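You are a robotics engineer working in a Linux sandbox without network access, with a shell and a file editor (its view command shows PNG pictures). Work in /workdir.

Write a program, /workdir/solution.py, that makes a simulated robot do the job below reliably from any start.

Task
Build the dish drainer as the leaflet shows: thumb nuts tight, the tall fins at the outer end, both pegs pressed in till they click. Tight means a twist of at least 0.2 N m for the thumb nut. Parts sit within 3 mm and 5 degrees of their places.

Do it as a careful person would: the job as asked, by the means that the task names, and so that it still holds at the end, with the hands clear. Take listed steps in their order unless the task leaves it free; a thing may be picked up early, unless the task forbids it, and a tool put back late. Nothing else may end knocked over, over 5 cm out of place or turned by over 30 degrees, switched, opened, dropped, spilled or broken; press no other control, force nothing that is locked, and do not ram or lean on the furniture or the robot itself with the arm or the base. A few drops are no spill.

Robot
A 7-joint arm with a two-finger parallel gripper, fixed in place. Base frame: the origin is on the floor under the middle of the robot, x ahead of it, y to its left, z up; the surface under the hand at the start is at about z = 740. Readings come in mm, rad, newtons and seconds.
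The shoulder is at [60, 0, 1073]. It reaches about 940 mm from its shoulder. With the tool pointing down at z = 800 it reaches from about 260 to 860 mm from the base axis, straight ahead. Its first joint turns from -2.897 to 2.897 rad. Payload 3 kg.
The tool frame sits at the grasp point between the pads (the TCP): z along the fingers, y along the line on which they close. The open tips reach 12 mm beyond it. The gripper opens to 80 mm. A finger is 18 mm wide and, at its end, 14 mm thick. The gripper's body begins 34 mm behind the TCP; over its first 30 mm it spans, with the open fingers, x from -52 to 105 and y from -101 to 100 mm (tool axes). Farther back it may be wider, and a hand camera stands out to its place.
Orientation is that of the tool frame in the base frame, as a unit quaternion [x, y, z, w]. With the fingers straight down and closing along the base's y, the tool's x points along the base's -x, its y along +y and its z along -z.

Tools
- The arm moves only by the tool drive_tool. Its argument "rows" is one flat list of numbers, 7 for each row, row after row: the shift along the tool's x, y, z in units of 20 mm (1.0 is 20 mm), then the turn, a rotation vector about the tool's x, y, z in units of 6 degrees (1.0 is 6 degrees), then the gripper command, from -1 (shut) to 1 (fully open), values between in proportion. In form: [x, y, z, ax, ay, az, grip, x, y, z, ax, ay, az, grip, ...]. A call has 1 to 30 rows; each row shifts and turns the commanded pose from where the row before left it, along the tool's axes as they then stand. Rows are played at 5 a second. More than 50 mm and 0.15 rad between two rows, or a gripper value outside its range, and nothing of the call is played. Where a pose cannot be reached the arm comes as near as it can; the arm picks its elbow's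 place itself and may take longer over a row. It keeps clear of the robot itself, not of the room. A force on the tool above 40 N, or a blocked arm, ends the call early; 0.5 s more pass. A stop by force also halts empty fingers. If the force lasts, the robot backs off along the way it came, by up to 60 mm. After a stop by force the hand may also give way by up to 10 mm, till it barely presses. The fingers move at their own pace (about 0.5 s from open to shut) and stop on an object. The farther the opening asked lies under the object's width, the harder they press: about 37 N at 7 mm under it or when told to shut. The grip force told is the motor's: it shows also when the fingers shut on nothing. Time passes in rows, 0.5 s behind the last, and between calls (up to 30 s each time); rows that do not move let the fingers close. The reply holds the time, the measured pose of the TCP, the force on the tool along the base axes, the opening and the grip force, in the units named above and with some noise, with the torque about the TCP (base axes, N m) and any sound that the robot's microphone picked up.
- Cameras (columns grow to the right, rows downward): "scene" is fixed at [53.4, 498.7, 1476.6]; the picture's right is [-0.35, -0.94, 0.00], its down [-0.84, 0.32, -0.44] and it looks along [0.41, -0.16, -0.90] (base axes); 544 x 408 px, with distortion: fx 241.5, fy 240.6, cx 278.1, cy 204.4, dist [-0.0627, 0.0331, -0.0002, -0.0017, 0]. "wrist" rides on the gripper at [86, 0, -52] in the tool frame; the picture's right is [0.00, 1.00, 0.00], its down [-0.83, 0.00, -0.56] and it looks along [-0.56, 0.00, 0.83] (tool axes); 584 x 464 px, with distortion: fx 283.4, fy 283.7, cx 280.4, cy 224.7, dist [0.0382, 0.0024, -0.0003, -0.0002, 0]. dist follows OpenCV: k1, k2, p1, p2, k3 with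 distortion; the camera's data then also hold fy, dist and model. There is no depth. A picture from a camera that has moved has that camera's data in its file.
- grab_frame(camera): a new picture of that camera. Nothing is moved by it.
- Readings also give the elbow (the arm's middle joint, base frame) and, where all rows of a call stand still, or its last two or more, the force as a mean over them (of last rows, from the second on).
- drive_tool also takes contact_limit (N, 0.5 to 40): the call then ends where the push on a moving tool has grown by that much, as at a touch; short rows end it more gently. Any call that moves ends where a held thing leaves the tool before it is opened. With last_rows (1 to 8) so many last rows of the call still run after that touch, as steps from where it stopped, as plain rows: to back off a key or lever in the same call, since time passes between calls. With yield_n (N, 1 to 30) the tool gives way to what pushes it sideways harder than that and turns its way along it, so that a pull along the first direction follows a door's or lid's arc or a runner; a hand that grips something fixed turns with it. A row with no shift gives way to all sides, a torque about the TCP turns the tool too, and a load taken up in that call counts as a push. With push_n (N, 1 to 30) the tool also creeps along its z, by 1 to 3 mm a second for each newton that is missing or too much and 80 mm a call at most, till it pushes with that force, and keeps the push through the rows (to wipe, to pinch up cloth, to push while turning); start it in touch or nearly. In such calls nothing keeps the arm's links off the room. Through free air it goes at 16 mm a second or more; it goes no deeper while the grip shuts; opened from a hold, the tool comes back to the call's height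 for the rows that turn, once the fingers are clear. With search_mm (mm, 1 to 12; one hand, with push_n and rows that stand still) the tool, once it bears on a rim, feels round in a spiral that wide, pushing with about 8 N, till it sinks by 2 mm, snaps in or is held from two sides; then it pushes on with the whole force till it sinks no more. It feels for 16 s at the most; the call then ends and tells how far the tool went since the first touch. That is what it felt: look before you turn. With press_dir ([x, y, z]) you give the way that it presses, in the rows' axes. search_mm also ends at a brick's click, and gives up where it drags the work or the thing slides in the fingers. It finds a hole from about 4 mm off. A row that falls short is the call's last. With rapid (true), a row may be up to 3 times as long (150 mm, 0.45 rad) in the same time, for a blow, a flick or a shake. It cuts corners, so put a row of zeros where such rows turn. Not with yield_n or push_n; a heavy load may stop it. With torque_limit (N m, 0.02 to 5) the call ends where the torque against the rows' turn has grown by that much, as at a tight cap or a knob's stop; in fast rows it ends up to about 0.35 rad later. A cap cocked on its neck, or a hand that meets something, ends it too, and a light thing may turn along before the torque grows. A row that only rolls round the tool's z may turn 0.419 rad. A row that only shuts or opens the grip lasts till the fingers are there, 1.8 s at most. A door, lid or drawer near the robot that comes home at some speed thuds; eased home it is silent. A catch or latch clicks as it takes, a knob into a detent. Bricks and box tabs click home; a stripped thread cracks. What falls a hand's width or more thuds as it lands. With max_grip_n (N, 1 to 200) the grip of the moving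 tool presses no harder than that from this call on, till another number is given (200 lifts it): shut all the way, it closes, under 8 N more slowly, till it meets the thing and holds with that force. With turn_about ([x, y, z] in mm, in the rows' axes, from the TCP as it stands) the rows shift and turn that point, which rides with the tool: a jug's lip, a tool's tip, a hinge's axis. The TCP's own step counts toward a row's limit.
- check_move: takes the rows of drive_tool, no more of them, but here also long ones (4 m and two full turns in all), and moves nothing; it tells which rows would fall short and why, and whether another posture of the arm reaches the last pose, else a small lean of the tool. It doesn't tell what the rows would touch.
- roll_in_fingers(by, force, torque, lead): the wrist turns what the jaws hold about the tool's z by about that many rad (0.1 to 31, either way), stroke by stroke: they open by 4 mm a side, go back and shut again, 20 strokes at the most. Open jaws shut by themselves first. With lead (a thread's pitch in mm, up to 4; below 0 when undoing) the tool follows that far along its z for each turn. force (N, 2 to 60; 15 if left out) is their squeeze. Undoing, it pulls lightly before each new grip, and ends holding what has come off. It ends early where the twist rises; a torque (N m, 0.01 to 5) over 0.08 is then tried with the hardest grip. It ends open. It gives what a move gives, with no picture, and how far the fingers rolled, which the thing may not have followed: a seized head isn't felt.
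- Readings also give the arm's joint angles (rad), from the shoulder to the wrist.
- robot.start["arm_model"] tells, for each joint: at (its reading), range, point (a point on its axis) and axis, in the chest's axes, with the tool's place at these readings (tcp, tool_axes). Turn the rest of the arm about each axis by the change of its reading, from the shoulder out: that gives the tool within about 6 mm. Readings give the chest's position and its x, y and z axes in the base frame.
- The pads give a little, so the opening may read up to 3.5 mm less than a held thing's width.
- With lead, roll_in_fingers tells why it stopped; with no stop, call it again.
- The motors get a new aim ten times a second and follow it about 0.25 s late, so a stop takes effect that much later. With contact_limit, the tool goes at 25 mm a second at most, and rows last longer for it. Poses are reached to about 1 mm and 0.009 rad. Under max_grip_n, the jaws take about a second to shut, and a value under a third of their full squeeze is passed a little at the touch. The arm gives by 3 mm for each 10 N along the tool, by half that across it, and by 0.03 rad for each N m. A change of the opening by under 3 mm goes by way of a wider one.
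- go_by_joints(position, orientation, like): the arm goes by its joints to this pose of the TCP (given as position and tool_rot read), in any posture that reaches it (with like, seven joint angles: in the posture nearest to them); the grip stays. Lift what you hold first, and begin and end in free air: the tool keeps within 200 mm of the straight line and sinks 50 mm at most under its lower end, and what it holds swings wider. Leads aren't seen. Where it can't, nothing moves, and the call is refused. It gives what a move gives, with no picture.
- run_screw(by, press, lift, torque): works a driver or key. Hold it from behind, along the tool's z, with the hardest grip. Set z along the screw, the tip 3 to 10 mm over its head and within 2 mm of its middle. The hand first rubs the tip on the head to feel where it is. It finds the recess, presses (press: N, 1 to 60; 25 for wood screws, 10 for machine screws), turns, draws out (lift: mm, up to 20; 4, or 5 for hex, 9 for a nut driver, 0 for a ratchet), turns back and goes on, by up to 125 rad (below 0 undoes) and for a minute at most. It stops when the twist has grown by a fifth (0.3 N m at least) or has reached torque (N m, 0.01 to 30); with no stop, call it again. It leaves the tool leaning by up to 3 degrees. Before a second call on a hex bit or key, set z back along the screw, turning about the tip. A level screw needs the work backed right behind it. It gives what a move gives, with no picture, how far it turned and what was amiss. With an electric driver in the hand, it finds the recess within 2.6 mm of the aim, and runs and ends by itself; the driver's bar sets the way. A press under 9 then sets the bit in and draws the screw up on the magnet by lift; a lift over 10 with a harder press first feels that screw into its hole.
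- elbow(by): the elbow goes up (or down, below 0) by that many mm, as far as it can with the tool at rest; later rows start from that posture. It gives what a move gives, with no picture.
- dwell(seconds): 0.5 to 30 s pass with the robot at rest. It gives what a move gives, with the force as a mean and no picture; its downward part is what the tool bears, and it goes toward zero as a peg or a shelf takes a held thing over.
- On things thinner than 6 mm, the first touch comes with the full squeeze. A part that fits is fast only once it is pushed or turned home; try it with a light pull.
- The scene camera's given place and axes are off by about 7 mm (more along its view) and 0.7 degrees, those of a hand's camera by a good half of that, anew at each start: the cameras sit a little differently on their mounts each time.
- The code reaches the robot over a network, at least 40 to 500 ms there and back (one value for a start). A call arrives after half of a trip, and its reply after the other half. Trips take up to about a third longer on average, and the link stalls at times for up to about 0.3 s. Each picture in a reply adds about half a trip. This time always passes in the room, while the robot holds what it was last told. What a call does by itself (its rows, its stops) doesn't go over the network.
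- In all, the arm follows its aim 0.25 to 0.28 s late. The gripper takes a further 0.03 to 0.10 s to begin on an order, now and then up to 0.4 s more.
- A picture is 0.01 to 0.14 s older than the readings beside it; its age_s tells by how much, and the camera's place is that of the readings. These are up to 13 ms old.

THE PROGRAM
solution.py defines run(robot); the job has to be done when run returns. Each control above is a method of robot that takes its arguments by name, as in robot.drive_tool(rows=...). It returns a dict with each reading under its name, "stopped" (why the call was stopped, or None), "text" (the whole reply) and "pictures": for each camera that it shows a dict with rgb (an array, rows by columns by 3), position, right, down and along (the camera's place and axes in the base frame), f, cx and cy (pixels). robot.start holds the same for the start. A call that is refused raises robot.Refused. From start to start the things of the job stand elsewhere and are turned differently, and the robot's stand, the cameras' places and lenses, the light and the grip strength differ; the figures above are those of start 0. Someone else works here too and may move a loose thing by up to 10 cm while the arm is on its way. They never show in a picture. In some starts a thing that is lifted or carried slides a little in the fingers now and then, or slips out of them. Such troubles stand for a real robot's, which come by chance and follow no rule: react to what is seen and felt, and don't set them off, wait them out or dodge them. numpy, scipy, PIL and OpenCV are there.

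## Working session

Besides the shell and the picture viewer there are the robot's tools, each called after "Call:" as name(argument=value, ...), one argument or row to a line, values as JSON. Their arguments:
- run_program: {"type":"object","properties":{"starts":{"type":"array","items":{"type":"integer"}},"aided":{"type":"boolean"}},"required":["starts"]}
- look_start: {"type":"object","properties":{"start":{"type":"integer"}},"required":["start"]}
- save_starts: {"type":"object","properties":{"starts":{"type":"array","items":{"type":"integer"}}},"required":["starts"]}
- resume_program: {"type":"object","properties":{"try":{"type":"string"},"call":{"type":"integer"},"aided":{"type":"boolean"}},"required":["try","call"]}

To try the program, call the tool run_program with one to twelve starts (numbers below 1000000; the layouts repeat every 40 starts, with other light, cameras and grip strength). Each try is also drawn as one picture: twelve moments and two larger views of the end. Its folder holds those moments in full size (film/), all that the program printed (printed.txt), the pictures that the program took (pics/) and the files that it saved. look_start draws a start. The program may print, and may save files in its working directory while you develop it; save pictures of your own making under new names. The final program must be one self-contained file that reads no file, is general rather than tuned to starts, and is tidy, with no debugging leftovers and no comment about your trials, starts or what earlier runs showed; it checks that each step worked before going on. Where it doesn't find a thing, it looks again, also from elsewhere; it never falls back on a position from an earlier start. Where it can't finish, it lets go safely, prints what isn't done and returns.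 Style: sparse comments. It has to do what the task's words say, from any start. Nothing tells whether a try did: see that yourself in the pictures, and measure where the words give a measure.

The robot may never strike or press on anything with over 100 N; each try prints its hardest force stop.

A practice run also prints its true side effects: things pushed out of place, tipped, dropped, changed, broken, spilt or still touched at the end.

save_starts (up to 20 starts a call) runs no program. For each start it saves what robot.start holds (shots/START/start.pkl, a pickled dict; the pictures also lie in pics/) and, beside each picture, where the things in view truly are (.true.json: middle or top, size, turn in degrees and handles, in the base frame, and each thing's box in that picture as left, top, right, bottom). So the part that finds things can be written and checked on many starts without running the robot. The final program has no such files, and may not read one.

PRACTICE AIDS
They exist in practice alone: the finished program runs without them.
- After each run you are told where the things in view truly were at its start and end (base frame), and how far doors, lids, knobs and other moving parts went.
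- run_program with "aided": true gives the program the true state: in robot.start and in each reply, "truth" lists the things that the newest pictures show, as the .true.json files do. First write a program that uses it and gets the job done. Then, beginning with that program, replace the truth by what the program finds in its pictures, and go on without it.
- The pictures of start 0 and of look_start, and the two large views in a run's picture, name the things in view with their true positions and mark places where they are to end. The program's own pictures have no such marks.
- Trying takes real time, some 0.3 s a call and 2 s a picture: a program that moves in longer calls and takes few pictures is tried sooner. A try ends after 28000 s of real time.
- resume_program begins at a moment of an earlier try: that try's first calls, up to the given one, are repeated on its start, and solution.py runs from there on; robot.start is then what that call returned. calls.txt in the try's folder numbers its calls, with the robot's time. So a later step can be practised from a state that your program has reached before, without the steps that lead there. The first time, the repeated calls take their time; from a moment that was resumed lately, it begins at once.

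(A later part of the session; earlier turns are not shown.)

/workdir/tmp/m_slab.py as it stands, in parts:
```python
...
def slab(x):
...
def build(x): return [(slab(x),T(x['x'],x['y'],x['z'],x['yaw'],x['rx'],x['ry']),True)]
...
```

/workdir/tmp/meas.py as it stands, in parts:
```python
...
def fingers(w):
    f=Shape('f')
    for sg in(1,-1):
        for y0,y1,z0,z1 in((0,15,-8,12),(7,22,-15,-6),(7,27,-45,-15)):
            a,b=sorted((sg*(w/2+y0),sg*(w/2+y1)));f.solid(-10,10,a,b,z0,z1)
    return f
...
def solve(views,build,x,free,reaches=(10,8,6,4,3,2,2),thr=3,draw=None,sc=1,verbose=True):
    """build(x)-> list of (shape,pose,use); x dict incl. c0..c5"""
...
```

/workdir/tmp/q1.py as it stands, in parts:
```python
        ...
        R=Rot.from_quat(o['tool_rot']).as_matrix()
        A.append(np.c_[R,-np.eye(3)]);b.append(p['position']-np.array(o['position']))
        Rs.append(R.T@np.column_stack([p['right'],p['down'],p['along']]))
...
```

```bash
mkdir -p /workdir/src && cd /workdir/src && cat > a_head.py <<'E'
"""Builds the dish drainer.

Every part has a small 3D model. The models are fitted to the edges in wrist pictures, and they
tell the planner where the hand has room. Lengths are in mm, angles in degrees, poses are 4x4.
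"""
import itertools

import cv2
import numpy as np
from numpy.linalg import inv, norm
from scipy.spatial.transform import Rotation

UP = np.array([0.0, 0.0, 1.0])
SHOULDER = np.array([60.0, 0.0, 1073.0])
TABLE = 740.0
SLAB_THICKNESS = 17.0
RAIL_HEIGHT = 22.0
RAIL_MIDDLE = -72.0
RAIL_SIDES = (-45.0, 45.0)
HOLES = (-104.0, 104.0)
NOTCHES = [27.0 * (i - 2.5) for i in range(6)]
STUDS = [(RAIL_MIDDLE + x, y) for x in HOLES for y in RAIL_SIDES]
STUD_HEIGHT = 33.0
SOCKETS = [(85.0, -42.0), (160.0, -42.0)]
FRAME = (124.8, 38.2)


class Failed(Exception):
    """The job cannot go on."""


def frame(x=0.0, y=0.0, z=0.0, yaw=0.0, pitch=0.0, roll=0.0):
    turn = Rotation.from_euler('xyz', [roll, pitch, yaw], degrees=True)
    return rigid(turn.as_matrix(), (x, y, z))


def rigid(axes, origin):
    pose = np.eye(4)
    pose[:3, :3], pose[:3, 3] = axes, origin
    return pose


def twist(six):
    return rigid(Rotation.from_rotvec(six[3:], degrees=True).as_matrix(), six[:3])


def untwist(pose):
    return np.r_[pose[:3, 3], Rotation.from_matrix(pose[:3, :3]).as_rotvec(degrees=True)]


def carry(pose, points):
    return np.asarray(points, float) @ pose[:3, :3].T + pose[:3, 3]


def shifted(pose, by):
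    return rigid(pose[:3, :3], pose[:3, 3] + by)


def heading(vector):
    return np.degrees(np.arctan2(vector[1], vector[0]))


def angle(a, b):
    return np.degrees(np.arctan2(norm(np.cross(a, b)), a @ b))


def spaced(low, high, step):
    return np.linspace(low, high, max(1, int(np.ceil(abs(high - low) / step))) + 1)


def ring(x, y, radius, count):
    turn = np.arange(count) * 2 * np.pi / count
    return np.c_[x + radius * np.cos(turn), y + radius * np.sin(turn)]


def oblong(x0, x1, y0, y1):
    return np.array([(x0, y0), (x1, y0), (x1, y1), (x0, y1)], float)


HAND_DOWN = frame(pitch=180)
CAMERA_MOUNT = rigid(frame(pitch=-34.2, yaw=0)[:3, :3] @ frame(yaw=90)[:3, :3], (86.4, 0.0, -52.0))


E
cat > b_shapes.py <<'E'
class Shape:
    """Edges to look for, convex solids that hide things, and coloured points on the surface."""

    def __init__(self, colour, step=4.0):
        self.colour, self.step = colour, step
        self.points, self.tangents, self.skin = (np.zeros((0, 3)) for _ in range(3))
        self.paint = np.zeros(0, object)
        self.rods, self.solids = [], []

    def line(self, a, b):
        a, b = np.array(a, float), np.array(b, float)
        length = norm(b - a)
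        count, spare = max(1, round(length / self.step)), min(1.0, length / 3)
        along = spare + (length - 2 * spare) * (np.arange(count) + 0.5) / count
        self.points = np.vstack([self.points, a + np.outer(along / length, b - a)])
        self.tangents = np.vstack([self.tangents, np.tile((b - a) / length, (count, 1))])

    def loop(self, corners, z):
        for a, b in zip(corners, np.roll(corners, 1, 0)):
            self.line((*a, z), (*b, z))

    def circle(self, x, y, z, radius, count):
        self.loop(ring(x, y, radius / np.cos(np.pi / count), count), z)

    def prism(self, corners, z0, z1, colour=None, pose=np.eye(4), step=5.0):
        sides = np.roll(corners, -1, 0) - corners
        normals = np.c_[sides[:, 1], -sides[:, 0]] / norm(sides, axis=1)[:, None]
        limits = (normals * corners).sum(1)
        planes = np.r_[np.c_[normals, 0 * limits, -limits], [[0, 0, 1, -z1], [0, 0, -1, z0]]]
        self.solids.append(planes @ inv(pose))
        rim = np.vstack([a + np.outer(spaced(0, norm(d), step)[:-1] / norm(d), d)
                         for a, d in zip(corners, sides)])
        spans = [spaced(low, high, step) for low, high in zip(corners.min(0), corners.max(0))]
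        grid = np.array(list(itertools.product(*spans)))
        grid = grid[(grid @ normals.T - limits).max(1) < -1]
        layers = [(rim, z) for z in spaced(z0, z1, step)] + [(grid, z0), (grid, z1)]
        skin = np.vstack([np.c_[flat, np.full(len(flat), z)] for flat, z in layers])
        self.skin = np.vstack([self.skin, carry(pose, skin)])
        self.paint = np.r_[self.paint, [colour or self.colour] * len(skin)]
        self.low, self.high = self.skin.min(0), self.skin.max(0)

    def block(self, x0, x1, y0, y1, z0, z1, colour=None):
        self.prism(oblong(x0, x1, y0, y1), z0, z1, colour)
        self.loop(oblong(x0, x1, y0, y1), z1)

    def rod(self, x, y, radius, z0, z1, colour=None, bare=(0.0, 0.0)):
        self.prism(ring(x, y, radius - 0.1, 10), z0, z1, colour)
        self.rods.append((x, y, radius, spaced(z0 + bare[0], z1 - bare[1], self.step)))

    def edges(self, eye):
        """Edge points and their directions, with the outlines of rods as seen from the eye."""
        points, tangents = [self.points], [self.tangents]
        for x, y, radius, heights in self.rods:
            toward = eye[:2] - (x, y)
            half = np.arccos(min(1.0, radius / norm(toward)))
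            for side in np.arctan2(toward[1], toward[0]) + np.array([-half, half]):
                points.append([(x + radius * np.cos(side), y + radius * np.sin(side), z)
                               for z in heights])
                tangents.append(np.tile(UP, (len(heights), 1)))
        return np.vstack(points), np.vstack(tangents)

    def hides(self, points, eye, grow):
        rays, middle = eye - points, (self.low + self.high) / 2
        along = np.clip(((middle - points) * rays).sum(1) / (rays * rays).sum(1), 0, 1)
        miss = norm(points + along[:, None] * rays - middle, axis=1)
        near = np.flatnonzero(miss < norm(self.high - middle) + 3)
        hidden = np.zeros(len(points), bool)
        for planes in self.solids if len(near) else []:
            rate = rays[near] @ planes[:, :3].T
            rate[rate == 0] = 1e-9
            cut = (grow - planes[:, 3] - points[near] @ planes[:, :3].T) / rate
            enter = np.where(rate < 0, cut, 0).max(1)
            hidden[near] |= np.maximum(enter, 0) < np.minimum(np.where(rate > 0, cut, 1).min(1), 1)
        return hidden


def slab_shape():
    shape = Shape('pale', 5.0)
    shape.block(-195, 195, -80, 80, -SLAB_THICKNESS, 0)
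    for x, y in STUDS:
        shape.rod(x, y, 3.0, 0, STUD_HEIGHT, 'any', bare=(6, 4))
    for x, y in SOCKETS:
        shape.circle(x, y, 0, 8.2, 16)
    x, y = FRAME
    for a, b in ((51, 30), (55.8, 34.8)):
        shape.loop(oblong(x - a, x + a, y - b, y + b), 9)
    for side in (-1, 1):
        shape.prism(oblong(-2.4, 2.4, -34.8, 34.8) + (x + 53.4 * side, y), 0, 9, 'grey')
        shape.prism(oblong(-51, 51, -2.4, 2.4) + (x, y + 32.4 * side), 0, 9, 'grey')
    return shape


def rail_shape():
    shape = Shape('wood')
    floor = 11.5
    cuts = [-116.0] + [x + side for x in NOTCHES for side in (-5.7, 5.7)] + [116.0]
    shape.prism(oblong(-116, 116, -10, 10), 0, floor)
    shape.loop(oblong(-116, 116, -10, 10), 0)
    for x0, x1 in zip(cuts[::2], cuts[1::2]):
        shape.block(x0, x1, -10, 10, floor, RAIL_HEIGHT)
    for y in (-10, 10):
        for x0, x1 in zip(cuts[1::2], cuts[2::2]):
            shape.line((x0, y, floor), (x1, y, floor))
        for x in cuts:
            shape.line((x, y, floor), (x, y, RAIL_HEIGHT))
    for x in HOLES:
        shape.circle(x, 0, RAIL_HEIGHT, 3.3, 10)
    return shape


def nut_shape():
    shape = Shape('teal')
    for z in (0.0, 15.8):
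        shape.circle(0, 0, z, 12.2, 24)
        shape.circle(0, 0, z, 3.1, 10)
    shape.rod(0, 0, 12.2, 0, 15.8, bare=(3, 3))
    return shape


def fin_top(height, y):
    return height - 30 + 30 * np.sqrt(1 - (y / 66.0) ** 2)


def fin_shape(height):
    shape = Shape('wood')
    top = [(y, fin_top(height, y)) for y in 66 * np.cos(np.linspace(0, np.pi, 25))]
    foot = [(-66, 0)] + [(y + dy, z) for y in RAIL_SIDES for dy, z in
                         ((-10.8, 0), (-10.8, 10.6), (10.8, 10.6), (10.8, 0))] + [(66, 0)]
    for x in (-5, 5):
        for a, b in zip(top + foot, foot[-1:] + top + foot):
            shape.line((x, *a), (x, *b))
    upright = frame(yaw=90, roll=90)
    shape.prism(np.array(top[::2] + [(-66, 10.6), (66, 10.6)]), -5, 5, pose=upright)
    for y0, y1 in ((-66, -55.8), (-34.2, 34.2), (55.8, 66)):
        shape.prism(oblong(-5, 5, y0, y1), 0, 10.6)
    return shape


def holder_shape():
    shape = Shape('grey')
    for side in (-1, 1):
        for inset, z in ((0, 82), (3, 82), (0, 0)):
            shape.line((-43, side * (29 - inset), z), (43, side * (29 - inset), z))
            shape.line((side * (50 - inset), -22, z), (side * (50 - inset), 22, z))
        shape.prism(oblong(-47, 47, -1.5, 1.5) + (0, side * 27.5), 0, 82)
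        shape.prism(oblong(-1.5, 1.5, -26, 26) + (side * 48.5, 0), 0, 82)
    return shape


def divider_shape():
    shape = Shape('teal')
    corners = oblong(-2.5, 2.5, -25, 25)
    shape.block(-2.5, 2.5, -25, 25, 0, 102)
    shape.loop(corners, 0)
    for corner in corners:
        shape.line((*corner, 0), (*corner, 102))
    return shape


def peg_shape():
    shape = Shape('wood')
    shape.rod(0, 0, 4.0, 0, 12, 'any', bare=(6, 6))
    shape.rod(0, 0, 7.4, 12, 105, bare=(4, 4))
    shape.rod(0, 0, 8.4, 105, 121, 'teal', bare=(2, 6))
    shape.rod(0, 0, 4.0, 121, 124, 'teal')
    shape.circle(0, 0, 105, 8.4, 16)
    del shape.rods[::3]
    return shape


def rack_shape():
    shape = Shape('wood', 5.0)
    shape.block(-110, 110, -68, 68, 0, 8)
    for x in np.arange(-3, 4) * 34.0:
        shape.prism(oblong(max(x - 11, -110), min(x + 11, 110), -20, 20), 8, 24)
    return shape


def stand_shape():
    shape = Shape('wood', 5.0)
    shape.block(-85, 85, -32, 32, 0, 18)
    for x in (-63, -49):
        shape.prism(oblong(x - 3.5, x + 3.5, -25, 25), 18, 36)
    return shape


def leaflet_shape():
    shape = Shape('pale', 8.0)
    lean = frame(z=4, pitch=30)
    corners = carry(lean, [(0, -211, 0), (0, 211, 0), (0, 211, 302), (0, -211, 302)])
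    for a, b in zip(corners, np.roll(corners, 1, 0)):
        shape.line(a, b)
    shape.prism(oblong(0, 4, -211, 211), 0, 302, pose=lean, step=9.0)
    return shape


SHAPES = {'slab': slab_shape(), 'rail': rail_shape(), 'nut': nut_shape(),
          'tall fin': fin_shape(95), 'short fin': fin_shape(62), 'holder': holder_shape(),
          'divider': divider_shape(), 'peg': peg_shape(), 'rack': rack_shape(),
          'stand': stand_shape(), 'leaflet': leaflet_shape()}


def finger_boxes(width):
    """Both fingers in the tool frame, as low and high corners."""
    steps = ((0, 14, -6, 12), (0, 17, -12, -6), (3, 20.5, -19, -12), (6, 23.5, -26, -19),
             (6, 26, -40, -26))
    boxes = np.array([[(-9, width / 2 + y0, z0), (9, width / 2 + y1, z1)]
                      for y0, y1, z0, z1 in steps])
    return np.vstack([boxes, np.sort(boxes * (1, -1, 1), axis=1)])


BODY_BOXES = np.array([[(-24, -101, -50), (24, 101, -34)], [(-32, -102, -105), (32, 102, -50)],
                       [(70, -22, -85), (113, 22, -44)], [(30, -22, -115), (95, 22, -70)],
                       [(-56, -22, -105), (-30, 22, -49)], [(-56, -56, -260), (56, 56, -100)]])


class Part:
    def __init__(self, kind, pose):
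        self.kind, self.shape, self.pose = kind, SHAPES[kind], pose
        self.seat = None

    @property
    def middle(self):
        return carry(self.pose, (self.shape.low + self.shape.high) / 2)

    @property
    def skin(self):
        return carry(self.pose, self.shape.skin)


E
python3 - <<'E'
import time
t=time.time()
exec(open('/workdir/src/a_head.py').read()+open('/workdir/src/b_shapes.py').read())
print(time.time()-t, CAMERA_MOUNT.round(4), HAND_DOWN.round(2))
for k,s in SHAPES.items(): print(k,len(s.points),len(s.skin),len(s.solids),s.low,s.high,len(s.rods))
E
```

```text
0.3658928871154785 [[  0.      -0.8271  -0.5621  86.4   ]
 [  1.       0.       0.       0.    ]
 [  0.      -0.5621   0.8271 -52.    ]
 [  0.       0.       0.       1.    ]] [[-1.  0.  0.  0.]
 [ 0.  1.  0.  0.]
 [-0.  0. -1.  0.]
 [ 0.  0.  0.  1.]]
slab 388 6646 9 [-195.  -80.  -17.] [195.  80.  33.] 4
rail 420 1398 8 [-116.  -10.    0.] [116.  10.  22.] 0
nut 68 132 1 [-12.1        -11.50778385   0.        ] [12.1        11.50778385 15.8       ] 1
tall fin 230 1281 4 [ -5. -66.   0.] [ 5. 66. 95.] 0
short fin 198 925 4 [ -5. -66.   0.] [ 5. 66. 62.] 0
holder 198 2304 4 [-50. -29.   0.] [50. 29. 82.] 0
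divider 156 484 1 [ -2.5 -25.    0. ] [  2.5  25.  102. ] 0
peg 16 390 4 [-8.3        -7.89376909  0.        ] [  8.3          7.89376909 124.        ] 2
rack 142 4008 8 [-110.  -68.    0.] [110.  68.  24.] 0
stand 94 1538 3 [-85. -32.   0.] [85. 32. 36.] 0
leaflet 182 3360 1 [   0. -211.    2.] [154.46410162 211.         265.53967194] 0
```

```bash
cd /workdir/src && cat > c_view.py <<'E'
def ramp(value, low, high):
    return np.clip((value - low) / (high - low), 0, 1)


def sample(image, pixels, how=cv2.INTER_LINEAR):
    flat = pixels.reshape(-1, 2).astype(np.float32)
    grid = np.resize(flat, (len(flat) // 1024 + 1, 1024, 2))
    values = cv2.remap(image, grid, None, how, borderMode=cv2.BORDER_REPLICATE)
    depth = image.shape[2:]
    return values.reshape(-1, *depth)[:len(flat)].reshape(pixels.shape[:-1] + depth)


def edge_field(image, blur, strong):
    """Edge strength, up to one, along twice the edge's angle; clutter then sums to nothing."""
    image = cv2.GaussianBlur(image, (0, 0), 0.8)
    dx, dy = (cv2.Sobel(image, cv2.CV_32F, i, 1 - i) / 8 for i in (1, 0))
    field = np.dstack([(dx * dx - dy * dy).sum(2), 2 * (dx * dy).sum(2)])
    field /= (dx * dx + dy * dy).sum(2)[..., None] + strong ** 2
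    return cv2.GaussianBlur(field, (0, 0), blur)


def doubled(normals):
    return np.stack([normals[..., 0] ** 2 - normals[..., 1] ** 2,
                     2 * normals[..., 0] * normals[..., 1]], -1)


class View:
    """One wrist picture, with the pose of the tool and the place of the fingers."""

    def __init__(self, picture, width):
        axes = np.column_stack([picture[key] for key in ('right', 'down', 'along')])
        camera = rigid(Rotation.from_matrix(axes).as_matrix(), picture['position'])
        self.tool = camera @ inv(CAMERA_MOUNT)
        self.focus = np.array([picture['f'], picture.get('fy', picture['f'])])
        self.centre = np.array([picture['cx'], picture['cy']])
        self.lens = picture.get('dist', np.zeros(5))
        self.rgb = np.asarray(picture['rgb'], np.float32)[..., :3]
        self.size = np.array(self.rgb.shape[1::-1])
        self.smooth = cv2.GaussianBlur(255 * (self.rgb / 255) ** 1.6, (0, 0), 0.7)
        self.field = edge_field(self.rgb, 1.2, 5.0)
        self.fingers = Shape('any')
        for low, high in finger_boxes(width):
            self.fingers.prism(oblong(low[0], high[0], low[1], high[1]), low[2], high[2], step=50)

    def pixels(self, points):
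        x, y = np.moveaxis(points[..., :2] / np.maximum(points[..., 2:], 1), -1, 0)
        k1, k2, p1, p2, k3 = self.lens
        r = np.minimum(x * x + y * y, 4)
        gain = 1 + r * (k1 + r * (k2 + r * k3))
        return self.centre + self.focus * np.stack(
            [x * gain + 2 * p1 * x * y + p2 * (r + 2 * x * x),
             y * gain + 2 * p2 * x * y + p1 * (r + 2 * y * y)], -1)

    def covers(self, points):
        pixels = self.pixels(points)
        inside = (pixels > 4) & (pixels < self.size - (5, 14))
        return inside.all(-1) & (points[..., 2] > 20)

    def nearest_edges(self, pixels, normals, reach):
        """How far along each normal the likeliest edge lies, and how strong it is."""
        steps = np.arange(-reach - 1.5, reach + 1.51, 0.5)
        lines = pixels[:, None] + steps[:, None] * normals[:, None]
        sideways = (normals[:, ::-1] * (-1, 1))[:, None]
        profile = sum(sample(self.smooth, lines + k * sideways, cv2.INTER_CUBIC) for k in (-1, 0, 1))
        slope = norm(profile[:, 4:] - profile[:, :-4], axis=2) / 6
        before, here, after, steps = slope[:, :-2], slope[:, 1:-1], slope[:, 2:], steps[3:-3]
        merit = np.sqrt(here) * np.exp(-(steps / reach) ** 2) * (here >= before) * (here > after)
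        best = np.arange(len(pixels)), merit.argmax(1)
        bend = np.minimum(before[best] - 2 * here[best] + after[best], -1e-6)
        found = merit[best] > 0
        offsets = steps[best[1]] + 0.25 * (before[best] - after[best]) / bend * found
        return offsets, here[best] * found


E
cat > d_scene.py <<'E'
ON_TABLE = np.array([10.0, 10.0, 0.2, 0.05, 0.05, 8.0])
FREE = np.array([3.0, 3.0, 3.0, 3.0, 3.0, 3.0])
IN_HAND = np.array([5.0, 0.7, 5.0, 1.5, 6.0, 1.5])


class Scene:
    """The parts as far as they are known, and the means to measure them in pictures."""

    def __init__(self):
        self.parts = []
        self.mount = CAMERA_MOUNT.copy()
        self.table = TABLE

    def of(self, kind):
        return [part for part in self.parts if part.kind == kind]

    def in_sight(self, points, view, own=None):
        camera = view.tool @ self.mount
        seen = view.covers(carry(inv(camera), points))
        screens = [(view.fingers, view.tool, 1.5)]
        screens += [(part.shape, part.pose, 0.3) for part in self.parts if part is not own]
        screens += [(own.shape, own.pose, -0.3)] if own else []
        for shape, pose, grow in screens:
            if seen.any():
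                back = inv(pose)
                seen[seen] = ~shape.hides(carry(back, points[seen]), carry(back, camera[:3, 3]), grow)
        return seen

    def outline(self, part, view):
        """The part's visible edge points: in the room, in the picture, and their normals there."""
        camera = view.tool @ self.mount
        points, tangents = part.shape.edges(carry(inv(part.pose), camera[:3, 3]))
        points, tangents = carry(part.pose, points), tangents @ part.pose[:3, :3].T
        local = carry(inv(camera), points)
        pixels = view.pixels(local)
        along = view.pixels(local + 0.5 * tangents @ camera[:3, :3]) - pixels
        length = norm(along, axis=1)
        keep = self.in_sight(points, view, part) & (length * local[:, 2] > 0.12 * view.focus[0])
        return points[keep], pixels[keep], along[keep, ::-1] * (-1, 1) / length[keep, None]

    def search(self, part, views, pivot, spans, count=9):
        """Moves the part to the best of a grid of poses around the pivot."""
        grid = np.array(list(itertools.product(
            *[np.linspace(-span, span, count) if span else [0.0] for span in spans])))
        turns = Rotation.from_rotvec(grid[:, 3:], degrees=True).as_matrix()
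        merit = np.zeros(len(grid))
        for view in views:
            points, _, normals = self.outline(part, view)
            skip = len(points) // 150 + 1
            moved = carry(inv(pivot), points[::skip]) @ turns.transpose(0, 2, 1) + grid[:, None, :3]
            pixels = view.pixels(carry(inv(view.tool @ self.mount) @ pivot, moved))
            merit += skip * (sample(view.field, pixels) * doubled(normals[::skip])).sum((1, 2))
        best = grid[np.argmax(merit - 1e-3 * norm(grid, axis=1))]
        part.pose = pivot @ twist(best) @ inv(pivot) @ part.pose

    def fit(self, part, views, pivot, spread, reaches=(4, 3, 2, 2), calibrate=False):
        """Draws the model onto the edges in the pictures; may correct the camera's mount too."""
        first, mount = part.pose, self.mount
        stiffness = 1 / np.r_[spread, [10, 10, 10, 1, 1, 1] if calibrate else [1e-4] * 6] ** 2
        change = np.zeros(12)
        for reach in reaches:
            slopes, misses, weights = [np.zeros((0, 12))], [[]], [[]]
            for view in views:
                points, pixels, normals = self.outline(part, view)
                if not len(points):
                    continue
                offsets, strength = view.nearest_edges(pixels, normals, reach)
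                camera = view.tool @ self.mount
                local = carry(inv(camera), points)
                pull = np.column_stack([((view.pixels(local + 0.1 * axis) - pixels) * normals).sum(1)
                                        for axis in np.eye(3)]) / 0.1
                push = pull @ camera[:3, :3].T @ pivot[:3, :3]
                lever = carry(inv(pivot), points) - change[:3]
                slopes.append(np.c_[push, np.radians(np.cross(lever, push)),
                                    -pull, -np.radians(np.cross(local, pull))])
                misses.append(offsets)
                weights.append(ramp(strength, 2, 12))
            slopes, misses, weights = map(np.concatenate, (slopes, misses, weights))
            step = np.zeros(12)
            for width in np.geomspace(reach, max(0.5, reach / 5), 10):
                trust = weights / (1 + ((slopes @ step - misses) / width) ** 2) ** 2
                step = np.linalg.solve(slopes.T @ (slopes * trust[:, None]) + np.diag(stiffness),
                                       slopes.T @ (trust * misses) - stiffness * change)
            change += step
            part.pose = pivot @ twist(change[:6]) @ inv(pivot) @ first
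            self.mount = mount @ twist(change[6:])

    def support(self, part, views):
        """The share of the part's visible edge points that the pictures bear out, and their number."""
        hits = total = 0
        for view in views:
            _, pixels, normals = self.outline(part, view)
            if len(pixels):
                offsets, strength = view.nearest_edges(pixels, normals, 2)
                aligned = (sample(view.field, pixels) * doubled(normals)).sum(1) > 0.05
                hits += np.sum((abs(offsets) < 1.3) & (strength > 2.5) & aligned)
                total += len(pixels)
        return hits / max(total, 1), total


E
cat > /workdir/tmp/lib.py <<'E'
import glob,pickle,time,sys,os
_src=''.join(open(f).read() for f in sorted(glob.glob('/workdir/src/[a-w]_*.py')))
open('/workdir/tmp/_all.py','w').write(_src)
exec(compile(_src,'/workdir/tmp/_all.py','exec'))
np.set_printoptions(suppress=True,precision=2,linewidth=200)
exec(open('/workdir/src/x_common.py').read())
def load(f):
    o=pickle.load(open(f,'rb')); v=View(o['pictures']['wrist'],o['grip_width']); v.o=o; return v
STARTS=(0,1,3,4,8,10,12,22,24,30,32,38)
def survey(s): return [load(f'/workdir/runs/009_start{s}/{n}.pkl') for n in 'v0 v1 v2 v3 v4 v5 c0 c1 c2 c3'.split()]
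def truths(views):
    seen={}
    for v in views:
        for t in v.o.get('truth',[]): seen[(t['name'],tuple(t['centre']))]=t
    return list(seen.values())
E
cat > x_common.py <<'E'
KINDS={'drainer slab':'slab','notched rail':'rail','tall plate fin':'tall fin','short plate fin':'short fin','cutlery holder':'holder','cutlery divider':'divider','drying peg':'peg','thumb nut':'nut','peg holder':'stand','fin holder':'rack'}
def true_parts(things):
    out=[]
    for t in things:
        k=KINDS.get(t['name'])
        if k: out.append(Part(k,frame(t['centre'][0],t['centre'][1],t['foot_top_z'][0]+(17 if k=='slab' else 0),t.get('yaw',0))))
    return out
def overlay(scene,view,parts=None,k=2):
    im=cv2.resize(view.rgb[:,:,::-1].astype(np.uint8),None,fx=k,fy=k,interpolation=cv2.INTER_CUBIC)
    for part in (scene.parts if parts is None else parts):
        _,px,n=scene.outline(part,view)
        if not len(px): continue
        off,st=view.nearest_edges(px,n,2)
        for p,o,s in zip(px,off,st):
            cv2.circle(im,tuple(int(a) for a in np.round((p*k+(k-1)/2)*16)),10*k,(0,255,0) if abs(o)<1 and s>2.5 else (255,0,255),-1,cv2.LINE_AA,4)
    return im[::-1,::-1].copy()
E
cat > /workdir/tmp/t1.py <<'E'
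exec(open('/workdir/tmp/lib.py').read())
out={}
for s in STARTS:
    t=time.time();V=survey(s);sc=Scene();sc.parts=true_parts(truths(V));slab=sc.of('slab')[0];p0=slab.pose.copy()
    sc.fit(slab,V,slab.pose,np.array([10,10,10,.01,.01,5]),reaches=(12,10,8,6,4,3,2,2),calibrate=True)
    print(s,untwist(inv(CAMERA_MOUNT)@sc.mount),untwist(inv(p0)@slab.pose),np.round(sc.support(slab,V),2),round(time.time()-t,1))
    line=''
    for p in sc.parts:
        p0=p.pose.copy();sc.fit(p,V,p.pose,ON_TABLE);d=untwist(inv(p0)@p.pose)
        line+=f' {p.kind}:{norm(d[:2]):.1f}/{sc.support(p,V)[0]:.2f}'
    print('   ',line,round(time.time()-t,1))
    out[s]=(sc.mount,[(p.kind,p.pose) for p in sc.parts])
pickle.dump(out,open('/workdir/tmp/gt.pkl','wb'))
E
cd /workdir; python3 tmp/t1.py
```

```text
0 [-5.57  0.37 -5.73  0.   -0.06  0.05] [-0.06  0.52 -0.17 -0.   -0.    0.01] [   0.87 2817.  ] 1.0
     slab:0.1/0.87 rail:1.1/0.85 rail:0.5/0.86 tall fin:1.2/0.90 tall fin:1.8/0.91 tall fin:0.9/0.89 short fin:1.0/0.95 short fin:0.6/0.79 short fin:1.0/0.68 holder:2.1/0.78 divider:1.1/0.75 nut:1.2/0.84 nut:0.8/0.87 nut:1.4/0.77 nut:0.8/0.77 peg:1.1/0.84 2.5
1 [-0.89 -2.23  9.36 -0.11 -0.01 -0.5 ] [ 1.55 -1.11  0.15  0.   -0.   -0.05] [   0.92 2611.  ] 0.8
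     slab:0.0/0.92 rail:1.6/0.93 rail:1.8/0.88 tall fin:1.0/0.85 tall fin:1.1/0.92 tall fin:1.3/0.94 short fin:1.8/0.87 short fin:1.2/0.86 short fin:0.6/0.76 holder:2.6/0.74 divider:1.8/0.86 nut:1.4/0.87 nut:1.3/0.85 nut:1.5/0.86 nut:1.3/0.82 peg:2.1/0.77 2.4
3 [-1.09  1.78 -0.71 -0.02  0.38 -0.23] [ 1.79  1.05  0.66  0.   -0.   -0.27] [   0.94 2848.  ] 0.7
     slab:0.0/0.94 rail:1.2/0.91 rail:1.8/0.87 tall fin:1.6/0.93 tall fin:1.2/0.91 tall fin:1.7/0.86 short fin:1.7/0.92 short fin:2.3/0.90 short fin:1.0/0.82 holder:5.2/0.70 divider:2.4/0.88 nut:2.1/0.87 nut:1.9/0.83 nut:2.0/0.81 nut:2.1/0.82 peg:1.9/0.86 peg:1.1/0.95 rack:3.4/0.81 stand:2.2/0.92 2.3
4 [-1.25 -2.36  7.22 -0.12  0.02  0.04] [0.18 1.62 0.19 0.   0.   0.22] [   0.94 2780.  ] 0.9
     slab:0.1/0.94 rail:1.3/0.91 rail:1.8/0.92 tall fin:2.7/0.90 tall fin:1.9/0.88 tall fin:1.7/0.87 short fin:2.5/0.94 short fin:4.0/0.87 short fin:2.5/0.75 holder:4.0/0.79 divider:2.1/0.86 nut:1.7/0.87 nut:2.1/0.84 nut:2.0/0.86 nut:1.2/0.81 peg:1.6/0.79 2.3
8 [ 1.42  3.75  0.45  0.19  0.43 -0.15] [ 1.19  0.63  0.17  0.    0.   -0.09] [   0.92 2414.  ] 0.6
     slab:0.0/0.92 rail:1.8/0.93 rail:1.1/0.87 tall fin:1.6/0.85 tall fin:1.2/0.84 tall fin:1.2/0.81 short fin:1.6/0.78 short fin:1.3/0.88 short fin:1.8/0.74 holder:4.4/0.81 divider:1.4/0.79 nut:1.7/0.86 nut:1.4/0.82 nut:1.3/0.82 nut:1.6/0.83 peg:1.5/0.92 1.8
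10 [ 1.5  -0.93  5.33  0.19  0.63  0.66] [ 1.09 -0.74 -0.09  0.    0.    0.01] [   0.93 2681.  ] 0.7
     slab:0.0/0.93 rail:1.6/0.91 rail:2.0/0.87 tall fin:2.2/0.85 tall fin:1.4/0.91 tall fin:1.8/0.90 short fin:1.7/0.90 short fin:2.0/0.86 short fin:1.5/0.77 holder:2.2/0.73 divider:1.0/0.84 nut:2.3/0.85 nut:2.0/0.84 nut:1.3/0.82 nut:0.8/0.80 peg:1.6/0.90 peg:1.3/0.94 2.0
12 [-3.17  0.79 -6.25 -0.04 -0.17  0.21] [ 0.09 -0.99  0.06  0.   -0.    0.12] [   0.94 2590.  ] 1.0
     slab:0.1/0.93 rail:0.3/0.87 rail:0.8/0.86 tall fin:1.1/0.89 tall fin:1.2/0.88 tall fin:1.1/0.88 short fin:1.2/0.78 short fin:1.2/0.84 short fin:1.1/0.73 holder:1.8/0.86 divider:1.4/0.82 nut:1.3/0.83 nut:0.9/0.83 nut:1.8/0.86 nut:1.3/0.68 peg:1.8/0.87 2.8
22 [ 4.11  2.18  1.11 -0.22  0.21 -0.14] [ 0.48  0.79  0.42  0.    0.   -0.09] [   0.95 2689.  ] 0.9
     slab:0.0/0.95 rail:1.8/0.91 rail:1.4/0.88 tall fin:1.2/0.80 tall fin:1.6/0.89 tall fin:1.1/0.84 short fin:1.8/0.78 short fin:1.7/0.83 short fin:1.3/0.78 holder:4.4/0.78 divider:0.5/0.89 nut:1.2/0.85 nut:1.5/0.87 nut:0.9/0.86 nut:0.9/0.81 peg:1.7/0.88 2.1
24 [ 1.96 -4.61  3.18 -0.23  0.12  0.28] [-0.66  0.38  0.26  0.    0.   -0.05] [   0.9 2792. ] 0.6
     slab:0.0/0.90 rail:0.8/0.85 rail:0.8/0.80 tall fin:1.2/0.86 tall fin:1.2/0.82 tall fin:0.9/0.85 short fin:0.8/0.83 short fin:0.6/0.81 short fin:1.6/0.72 holder:3.4/0.73 divider:1.6/0.85 nut:0.9/0.81 nut:1.0/0.80 nut:0.9/0.81 nut:0.8/0.87 peg:0.8/0.70 1.7
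30 [ 2.71  0.78 -3.7  -0.19 -0.11 -0.4 ] [ 0.93  1.14  0.27 -0.    0.    0.13] [   0.95 2556.  ] 0.6
     slab:0.0/0.95 rail:1.7/0.88 rail:1.2/0.89 tall fin:2.0/0.90 tall fin:2.3/0.90 tall fin:1.5/0.86 short fin:1.5/0.88 short fin:1.8/0.91 short fin:1.6/0.76 holder:2.4/0.84 divider:1.9/0.71 nut:1.3/0.86 nut:1.6/0.83 nut:1.1/0.91 peg:1.4/0.87 peg:0.9/0.91 nut:1.1/0.87 1.8
32 [ 4.21 -0.03  6.19  0.09  0.19 -0.17] [-0.92 -1.31  0.13  0.    0.   -0.46] [   0.94 2790.  ] 0.6
     slab:0.1/0.94 rail:1.5/0.89 rail:0.7/0.91 tall fin:0.9/0.88 tall fin:0.6/0.90 tall fin:0.5/0.88 short fin:0.7/0.89 short fin:0.8/0.76 holder:1.3/0.73 divider:1.0/0.84 nut:1.2/0.90 nut:1.0/0.83 nut:0.7/0.85 nut:1.2/0.88 peg:1.3/0.92 peg:1.0/0.80 short fin:0.5/0.90 1.7
38 [-3.45  2.08 -4.01  0.11  0.1   0.22] [ 1.07 -1.38  0.36 -0.    0.    0.26] [   0.94 2661.  ] 0.6
     slab:0.0/0.94 rail:2.0/0.94 rail:1.0/0.90 tall fin:1.6/0.87 tall fin:0.9/0.91 tall fin:1.6/0.86 short fin:1.4/0.86 short fin:1.7/0.86 short fin:1.0/0.75 holder:1.7/0.85 divider:1.9/0.83 nut:1.2/0.85 nut:1.6/0.83 nut:1.2/0.83 nut:1.3/0.84 peg:1.0/0.92 1.5
```

```bash
cd /workdir/src && cat > f_arm.py <<'E'
WRIST_RANGE = (-112.0, 202.0)


def to_polar(tool):
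    """Azimuth, radius, height, turn of the wrist, and the tool's lean on two axes."""
    out = tool[:3, 3] - SHOULDER
    axes = (frame(yaw=-heading(out)) @ tool @ HAND_DOWN)[:3, :3]
    lean = np.cross(UP, axes[:, 2])
    lean *= angle(UP, axes[:, 2]) / max(norm(lean), 1e-9)
    turn = heading(Rotation.from_rotvec(-lean, degrees=True).apply(axes[:, 0]))
    return np.array([heading(out), norm(out[:2]), tool[2, 3], (turn + 135) % 360 - 135, *lean[:2]])


def from_polar(azimuth, radius, height, turn, side=0.0, inward=0.0):
    return (frame(*SHOULDER[:2], yaw=azimuth) @ twist([radius, 0, height, side, inward, 0])
            @ frame(yaw=turn) @ HAND_DOWN)


def posture(tool):
    """Where the elbow and the two wrist joints are for this pose; None if it is out of reach."""
    if not WRIST_RANGE[0] <= to_polar(tool)[3] <= WRIST_RANGE[1]:
        return None
    fingers = tool[:3, 2]
    hub = tool[:3, 3] - 207 * fingers
    out = hub - SHOULDER - fingers * ((hub - SHOULDER) @ fingers)
    wrist = hub - 88 * out / norm(out)
    line = wrist - SHOULDER
    span = norm(line)
    if not 225 < span < 711:
        return None
    above = UP - line * line[2] / span ** 2
    along = (326.6 ** 2 - 392.8 ** 2 + span ** 2) / (2 * span)
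    elbow = SHOULDER + line / span * along + above / norm(above) * np.sqrt(326.6 ** 2 - along ** 2)
    if angle(wrist - elbow, -out) - 90 < -16 or out[:2] @ (hub - SHOULDER)[:2] < 0:
        return None
    return elbow, wrist, hub


class Arm:
    """Moves the tool through poses given in the frame in which the pictures are measured."""

    def __init__(self, robot):
        self.robot = robot
        self.read(robot.start)
        self.see(robot.start)
        self.aim, self.opening = self.pose, self.width

    def read(self, reply):
        self.reading = rigid(Rotation.from_quat(reply['tool_rot']).as_matrix(), reply['position'])
        self.force, self.torque = np.array(reply['force']), np.array(reply['torque'])
        self.width, self.text, self.stopped = reply['grip_width'], reply['text'], reply.get('stopped')

    def see(self, reply):
        view = View(reply['pictures']['wrist'], self.width)
        self.bias = view.tool[:3, 3] - self.reading[:3, 3]
        return view

    def look(self):
        return self.see(self.robot.grab_frame(camera='wrist'))

    @property
    def pose(self):
        return shifted(self.reading, self.bias)

    def play(self, rows, **options):
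        grip = float(np.clip(self.opening / 40 - 1, -1, 1))
        for first in range(0, len(rows), 30):
            flat = [float(value) for row in rows[first:first + 30] for value in (*row, grip)]
            self.read(self.robot.drive_tool(rows=flat, **options))
            if self.stopped:
                self.aim = self.pose
                return False
        return True

    def go(self, *poses, step=45.0, turn=8.0, still=0, **options):
        """Goes through the poses in straight lines; False if the move was stopped."""
        rows = []
        for pose in poses:
            way = untwist(inv(self.aim) @ pose)
            count = int(max(1, np.ceil(norm(way[:3]) / step), np.ceil(norm(way[3:]) / turn)))
            for i in range(count):
                shift = Rotation.from_rotvec(-way[3:] * i / count, degrees=True).apply(way[:3])
                rows.append(np.r_[shift / 20, way[3:] / 6] / count)
            self.aim = pose
        return self.play(rows + [np.zeros(6)] * still, **options)

    def settle(self, pose, within=0.6):
        """Goes to the pose and takes up what is left of the error."""
        done = self.go(pose, step=20, turn=4)
        for _ in range(2):
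            error = untwist(inv(self.pose) @ pose)
            if not done or (norm(error[:2]) < within and norm(error[3:]) < 0.45):
                break
            self.aim = self.pose
            done = self.go(pose)
        return done

    def rise(self, by, **options):
        return self.go(shifted(self.aim, by * UP), **options)

    def jaws(self, opening):
        self.opening = opening
        self.play([np.zeros(6)])


E
cat > g_plan.py <<'E'
def gap(points, boxes):
    """The least distance between the points and the boxes; negative if a point is inside."""
    points = points[((points > boxes.min((0, 1)) - 30) & (points < boxes.max((0, 1)) + 30)).all(1)]
    out = abs(points[:, None] - boxes.mean(1)) - (boxes[:, 1] - boxes[:, 0]) / 2
    return (norm(np.maximum(out, 0), axis=2) + np.minimum(out.max(2), 0)).min(initial=30.0)


def lowest(tool, boxes):
    return tool[2, 3] + (boxes * tool[2, :3]).min(1).sum(1).min()


class Room:
    """The free space around the known parts, leaving out the one that is handled."""

    def __init__(self, scene, without=None):
        self.table = scene.table
        self.cloud = np.vstack([np.zeros((0, 3))]
                               + [part.skin for part in scene.parts if part is not without])
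        self.cloud = self.cloud[self.cloud[:, 2] > scene.table + 2]
        self.tall = self.cloud[self.cloud[:, 2] > scene.table + 60]

    def gaps(self, tool, opening, load=None):
        """The room left to the fingers and the load, and to the rest of the hand and the arm."""
        joints = posture(tool)
        if joints is None:
            return -99.0, -99.0
        points = carry(inv(tool), self.cloud)
        fingers = finger_boxes(opening)
        if load is not None:
            fingers = np.vstack([fingers, [load]])
        elbow, wrist, hub = joints
        arm = min(norm(self.tall - joint, axis=1).min(initial=999) - 70
                  for joint in (hub, wrist, 0.8 * wrist + 0.2 * elbow, 0.6 * wrist + 0.4 * elbow))
        return (min(gap(points, fingers), lowest(tool, fingers) - self.table + 2),
                min(gap(points, BODY_BOXES), lowest(tool, BODY_BOXES) - self.table, arm))

    def crowding(self, tool, opening, rise):
        """A cost for the lack of room on the way straight down to this pose."""
        cost = 0.0
        for height in (0, rise, rise / 2, rise / 5):
            fingers, body = self.gaps(shifted(tool, height * UP), opening)
            if fingers < 0.3 or body < 3:
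                return np.inf
            cost = max(cost, 6 * ramp(fingers, 5, 0) ** 2 + 6 * ramp(body, 22, 0) ** 2)
        return cost

    def route(self, start, goal, opening, load=None):
        """Poses that swing round the robot, as low as the things on the way allow."""
        a, b = to_polar(start), to_polar(goal)
        best, most = None, -np.inf
        for extra, radius in sorted(itertools.product(range(0, 281, 35), (900, 680, 560, 440)),
                                    key=lambda way: way[0] - way[1] / 4):
            stops = [a, a.copy(), b.copy(), b]
            for stop in stops[1:3]:
                stop[1:3] = min(stop[1], radius), max(a[2], b[2]) + extra
            poses = []
            for p, q in zip(stops, stops[1:]):
                length = norm((q - p)[:3] * (np.radians(max(p[1], q[1])), 1, 1))
                count = int(np.ceil(max(length / 42, norm((q - p)[3:] + (q - p)[0] * np.eye(3)[0]) / 7.5)))
                poses += [from_polar(*(p + (q - p) * (i + 1) / count)) for i in range(count)]
            spare = np.inf
            for pose in poses:
                near = min(norm(pose[:3, 3] - end[:3, 3]) for end in (start, goal))
                spare = min(spare, min(self.gaps(pose, opening, load)) - min(20, 2 + near / 4))
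                if spare <= most:
                    break
            if spare >= 0:
                return poses or [goal]
            if spare > most:
                best, most = poses, spare
        return best if most > -15 else None


class Grip:
    """A way to hold a part: the tool's pose in the part's frame, and the part's width there."""

    def __init__(self, place, yaw, pitch, width, play, cost=0.0):
        self.pose = frame(*place, yaw=yaw, pitch=pitch) @ HAND_DOWN
        self.width, self.opening, self.cost = width, width + play, cost + abs(pitch) / 8


def tip_drop(pitch):
    return 12 * np.cos(np.radians(pitch)) + 9 * np.sin(np.radians(abs(pitch)))


def grips(kind):
    flat, round_ = (0, 180), range(0, 360, 15)
    pitches = (0, 12, -12, 24, -24, 36, -36)
    if kind == 'rail':
        ways = [Grip((x, 0, 3.5 + tip_drop(pitch)), yaw, pitch, 20, play, abs(x) / 25 + cost)
                for x in (0, 27, -27, 54, -54, 84, -84) for yaw in flat for pitch in pitches
                for play, cost in ((14, 0), (6, 1.5))]
    elif kind == 'nut':
        ways = [Grip((0, 0, 3 + tip_drop(pitch)), yaw, pitch, 24.5, play, abs(pitch) / 4 + cost)
                for yaw in round_ for pitch in pitches for play, cost in ((13, 0), (6, 1.5))]
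    elif kind.endswith('fin'):
        height = SHAPES[kind].high[2]
        ways = [Grip((0, 0, height - depth + 12), yaw + 90, pitch, 10, 8, cost)
                for yaw in flat for pitch in pitches for depth, cost in ((17, 0),)]
    elif kind == 'holder':
        ways = [Grip((x, 0, 70), yaw, pitch, 58, 18, abs(x) / 20)
                for x in (0, 25, -25) for yaw in flat for pitch in pitches]
    elif kind == 'divider':
        ways = [Grip((0, 0, 94), yaw + 90, pitch, 5, 14) for yaw in flat for pitch in pitches]
    else:
        ways = [Grip((0, 0, 112), yaw, pitch, 16.8, 14, abs(pitch) / 4)
                for yaw in round_ for pitch in pitches]
    own = SHAPES[kind].skin
    return sorted((way for way in ways if gap(carry(inv(way.pose), own), BODY_BOXES) > 4),
                  key=lambda way: way.cost)


E
cat > h_job.py <<'E'
ENGAGE = {'rail': STUD_HEIGHT, 'nut': 11.0, 'tall fin': 21.0, 'short fin': 21.0, 'holder': 9.0,
          'divider': 80.0, 'peg': 12.0}


def turned(pose, kind):
    """All the poses in which a part of this kind looks the same."""
    return [pose @ frame(yaw=yaw) for yaw in range(0, 360, 15 if kind in ('nut', 'peg') else 180)]


class Job:
    def __init__(self, robot):
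        self.arm, self.scene = Arm(robot), Scene()
        self.slab = self.held = self.in_hand = None

    def load(self):
        if self.held is None:
            return None
        points = carry(self.in_hand, self.held.shape.skin)
        return np.array([points.min(0), points.max(0)])

    def travel(self, goal):
        arm = self.arm
        poses = Room(self.scene, self.held).route(arm.aim, goal, max(arm.opening, arm.width), self.load())
        if poses is None:
            raise Failed('no way')
        return arm.go(*poses, step=49, turn=8.5, still=1)

    def look(self):
        view = self.arm.look()
        if self.held:
            self.held.pose = view.tool @ self.in_hand
        return view

    def choose(self, part, seat, rise):
        room = Room(self.scene, part)
        best, least, known = None, np.inf, {}

        def crowding(tool, opening, rise):
            key = (*np.round(tool[:3].ravel(), 2) + 0.0, opening)
            if key not in known:
                known[key] = room.crowding(tool, opening, rise)
            return known[key]

        for grip in grips(part.kind):
            if grip.cost >= least:
                break
            tool = part.pose @ grip.pose
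            cost = grip.cost + abs(to_polar(tool)[3]) / 400 + crowding(tool, grip.opening, rise)
            if cost < least and seat is not None:
                cost += min(crowding(end @ grip.pose, grip.width + 3, 60) for end in turned(seat, part.kind))
            if cost < least:
                best, least = grip, cost
        return best

    def measure(self, part, view):
        self.scene.search(part, [view], part.pose, (5, 5, 0, 0, 0, 0 if part.kind in ('nut', 'peg') else 2))
        self.scene.fit(part, [view], part.pose, ON_TABLE)
        return self.scene.support(part, [view])

    def pick(self, part, seat, rise=70):
        arm = self.arm
        grip = self.choose(part, seat, rise)
        print('grip', part.kind, untwist(grip.pose @ HAND_DOWN).round(), grip.opening)
        arm.opening = max(grip.opening, 50)
        self.travel(shifted(part.pose @ grip.pose, rise * UP))
        view = self.look()
        before = part.pose
        print(' seen', self.measure(part, view), untwist(inv(before) @ part.pose).round(1))
        tool = part.pose @ grip.pose
        above = part.skin[:, 2].max() + 18 - tool[2, 3]
        arm.opening = grip.opening
        arm.settle(shifted(tool, above * UP))
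        arm.rise(-above, step=4, contact_limit=6)
        arm.jaws(0)
        self.held, self.in_hand = part, inv(arm.pose) @ part.pose
        print(' width', arm.width, arm.force, untwist(inv(tool) @ arm.pose).round(1))
        arm.rise(25, step=8)
        arm.rise(rise - 25, step=25)
        print(' lifted', arm.width, arm.force)
        return grip

    def measure_held(self, view):
        part, scene = self.held, self.scene
        scene.search(part, [view], view.tool, (4, 0, 4, 0, 4, 0))
        scene.fit(part, [view], view.tool, IN_HAND, reaches=(6, 4, 3, 2))
        new = inv(view.tool) @ part.pose
        print(' in hand', untwist(new @ inv(self.in_hand)).round(2), scene.support(part, [view]))
        self.in_hand = new

    def measure_slab(self, view):
        before = self.slab.pose
        self.scene.fit(self.slab, [view], before, np.array([0.3, 0.3, 0.02, 0.01, 0.01, 0.1]))
        print(' slab', untwist(inv(before) @ self.slab.pose).round(2), self.scene.support(self.slab, [view]))
        for part in self.scene.parts:
            if part.seat is not None:
                part.pose = self.slab.pose @ inv(before) @ part.pose

    def bring(self, seat, opening):
        arm, part = self.arm, self.held
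        room = Room(self.scene, part)
        engage = ENGAGE[part.kind]
        seat = min(turned(seat, part.kind), key=lambda end: (
            room.crowding(self.slab.pose @ end @ inv(self.in_hand), opening, engage + 25)
            + abs(to_polar(self.slab.pose @ end @ inv(self.in_hand))[3]) / 400))
        self.travel(shifted(self.slab.pose @ seat @ inv(self.in_hand), (engage + 30) * UP))
        view = self.look()
        self.measure_held(view)
        self.measure_slab(view)
        return seat

    def insert(self, seat, limit=6, extra=2):
        arm, part = self.arm, self.held
        engage = ENGAGE[part.kind]
        tool = self.slab.pose @ seat @ inv(self.in_hand)
        arm.settle(shifted(tool, (engage + 4) * UP))
        print(' above', untwist(inv(tool) @ arm.pose).round(2), arm.force)
        arm.rise(-engage - 4 - extra, step=2, contact_limit=limit)
        print(' down', untwist(inv(tool) @ arm.pose).round(2), arm.force, arm.stopped)

    def release(self, seat, opening, rise=60):
        arm, part = self.arm, self.held
        arm.jaws(opening)
        part.seat, part.pose, self.held = seat, self.slab.pose @ seat, None
        arm.rise(20, step=8)
        arm.rise(rise - 20, step=25, still=1)
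        view = self.look()
        self.scene.fit(part, [view], part.pose, np.array([3, 3, 3, 1, 1, 3.]))
        print(' placed', untwist(inv(self.slab.pose @ seat) @ part.pose).round(2), self.scene.support(part, [view]))
        part.pose = self.slab.pose @ seat


E
cat > y_dev.py <<'E'
import pickle,base64,zlib
np.set_printoptions(suppress=True,precision=2,linewidth=200)
class Spy:
    def __init__(s,robot): s.r=robot; s.start=robot.start; s.Refused=robot.Refused; s.n=0; s.last=robot.start; s.truth=robot.start.get('truth',[])
    def __getattr__(s,name):
        f=getattr(s.r,name)
        def call(**kw):
            o=f(**kw); s.n+=1
            if 'position' in o: s.last=o
            if 'truth' in o: s.truth=o['truth']
            s.reply=o
            return o
        return call
def dump(job,name):
    st=dict(mount=job.scene.mount,table=job.scene.table,parts=[(p.kind,p.pose,p.seat) for p in job.scene.parts],held=job.scene.parts.index(job.held) if job.held else None,in_hand=job.in_hand,opening=job.arm.opening,bias=job.arm.bias,aim=job.arm.aim)
    pickle.dump(st,open(name+'.state','wb')); print('== state',name,'call',job.arm.robot.n+BASE)
def restore(job,st):
    job.scene.mount,job.scene.table=st['mount'],st['table']; job.scene.parts=[]
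    for k,p,s in st['parts']:
        q=Part(k,p); q.seat=s; job.scene.parts.append(q)
    job.slab=job.scene.of('slab')[0]; job.held=None if st['held'] is None else job.scene.parts[st['held']]; job.in_hand=st['in_hand']; job.arm.opening=st['opening']; job.arm.bias=st['bias']; job.arm.aim=st['aim']
_see=Arm.see
def see(self,reply):
    if 'wrist' not in (reply.get('pictures') or {}): self.bias=np.zeros(3); return
    return _see(self,reply)
Arm.see=see
_look=Job.look
def look(self):
    v=_look(self); r=self.arm.robot; n=r.n+BASE
    pickle.dump({**r.last,**r.reply,'mount':self.scene.mount,'parts':[(p.kind,p.pose,p.seat) for p in self.scene.parts],'held':self.scene.parts.index(self.held) if self.held else None},open('p%03d.pkl'%n,'wb'))
    return v
Job.look=look
BASE=0; STATE=None
E
cat > /workdir/build.py <<'E'
import sys,glob,base64
# build.py [tail.py [state file, base call]]
src=''.join(open(f).read() for f in sorted(glob.glob('/workdir/src/[a-w]_*.py')))
if len(sys.argv)>1:
    src+=open('/workdir/src/x_common.py').read()+open('/workdir/src/y_dev.py').read()
    if len(sys.argv)>2: src+='STATE=pickle.loads(base64.b64decode(%r)); BASE=%d\n'%(base64.b64encode(open(sys.argv[2],'rb').read()),int(sys.argv[3]))
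    src+=open(sys.argv[1]).read()
open('/workdir/solution.py','w').write(src.rstrip()+'\n')
compile(src,'solution.py','exec')
E
cat > /workdir/tmp/e1.py <<'E'
def aided_survey(job):
    arm,sc=job.arm,job.scene; r=arm.robot; seen={}
    def note():
        for t in r.truth: seen[(t['name'],tuple(t['centre']))]=t
    note(); c=np.array([t for t in seen.values() if 'slab' in t['name']][0]['centre'],float); az=heading(c-SHOULDER); c[2]=757
    V=[]
    def view(p):
        job.travel(p); V.append(job.look()); note()
    def at(yaw,pitch,dist):
        R=frame(yaw=yaw,pitch=-pitch)@HAND_DOWN; C=R@CAMERA_MOUNT
        view(shifted(R,c-dist*(C[:3,2]-0.15*C[:3,1])-C[:3,3]))
    view(from_polar(az-35,440,1090,0,0,10)); at(az-70,-5,280); at(az,-28,270); at(az,18,270); at(az+70,-5,280); view(from_polar(az+35,440,1090,0,0,10))
    sc.parts=true_parts(list(seen.values())); job.slab=sc.of('slab')[0]
    sc.fit(job.slab,V,job.slab.pose,np.array([10,10,10,.01,.01,5]),reaches=(12,10,8,6,4,3,2,2),calibrate=True)
    sc.table=job.slab.pose[2,3]-17
    print([p.kind for p in sc.parts], untwist(inv(CAMERA_MOUNT)@sc.mount))
    return V
def run(robot):
    job=Job(Spy(robot)); aided_survey(job); sc=job.scene
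    sc.parts.append(Part('leaflet',frame(595.7,533,740,36)))
    if not sc.of('rack'): sc.parts.append(Part('rack',frame(181.8,737.8,740,-56.5)))
    if not sc.of('stand'): sc.parts.append(Part('stand',frame(583,167,740,-51)))
    dump(job,'survey')
    for rail,y in zip(sc.of('rail'),(-45,45)):
        seat=frame(RAIL_MIDDLE,y)
        job.pick(rail,job.slab.pose@seat)
        seat=job.bring(seat,26); job.insert(seat); job.release(seat,30)
    dump(job,'rails')
E
cd /workdir; python3 build.py tmp/e1.py
```

```text
(no output)
```

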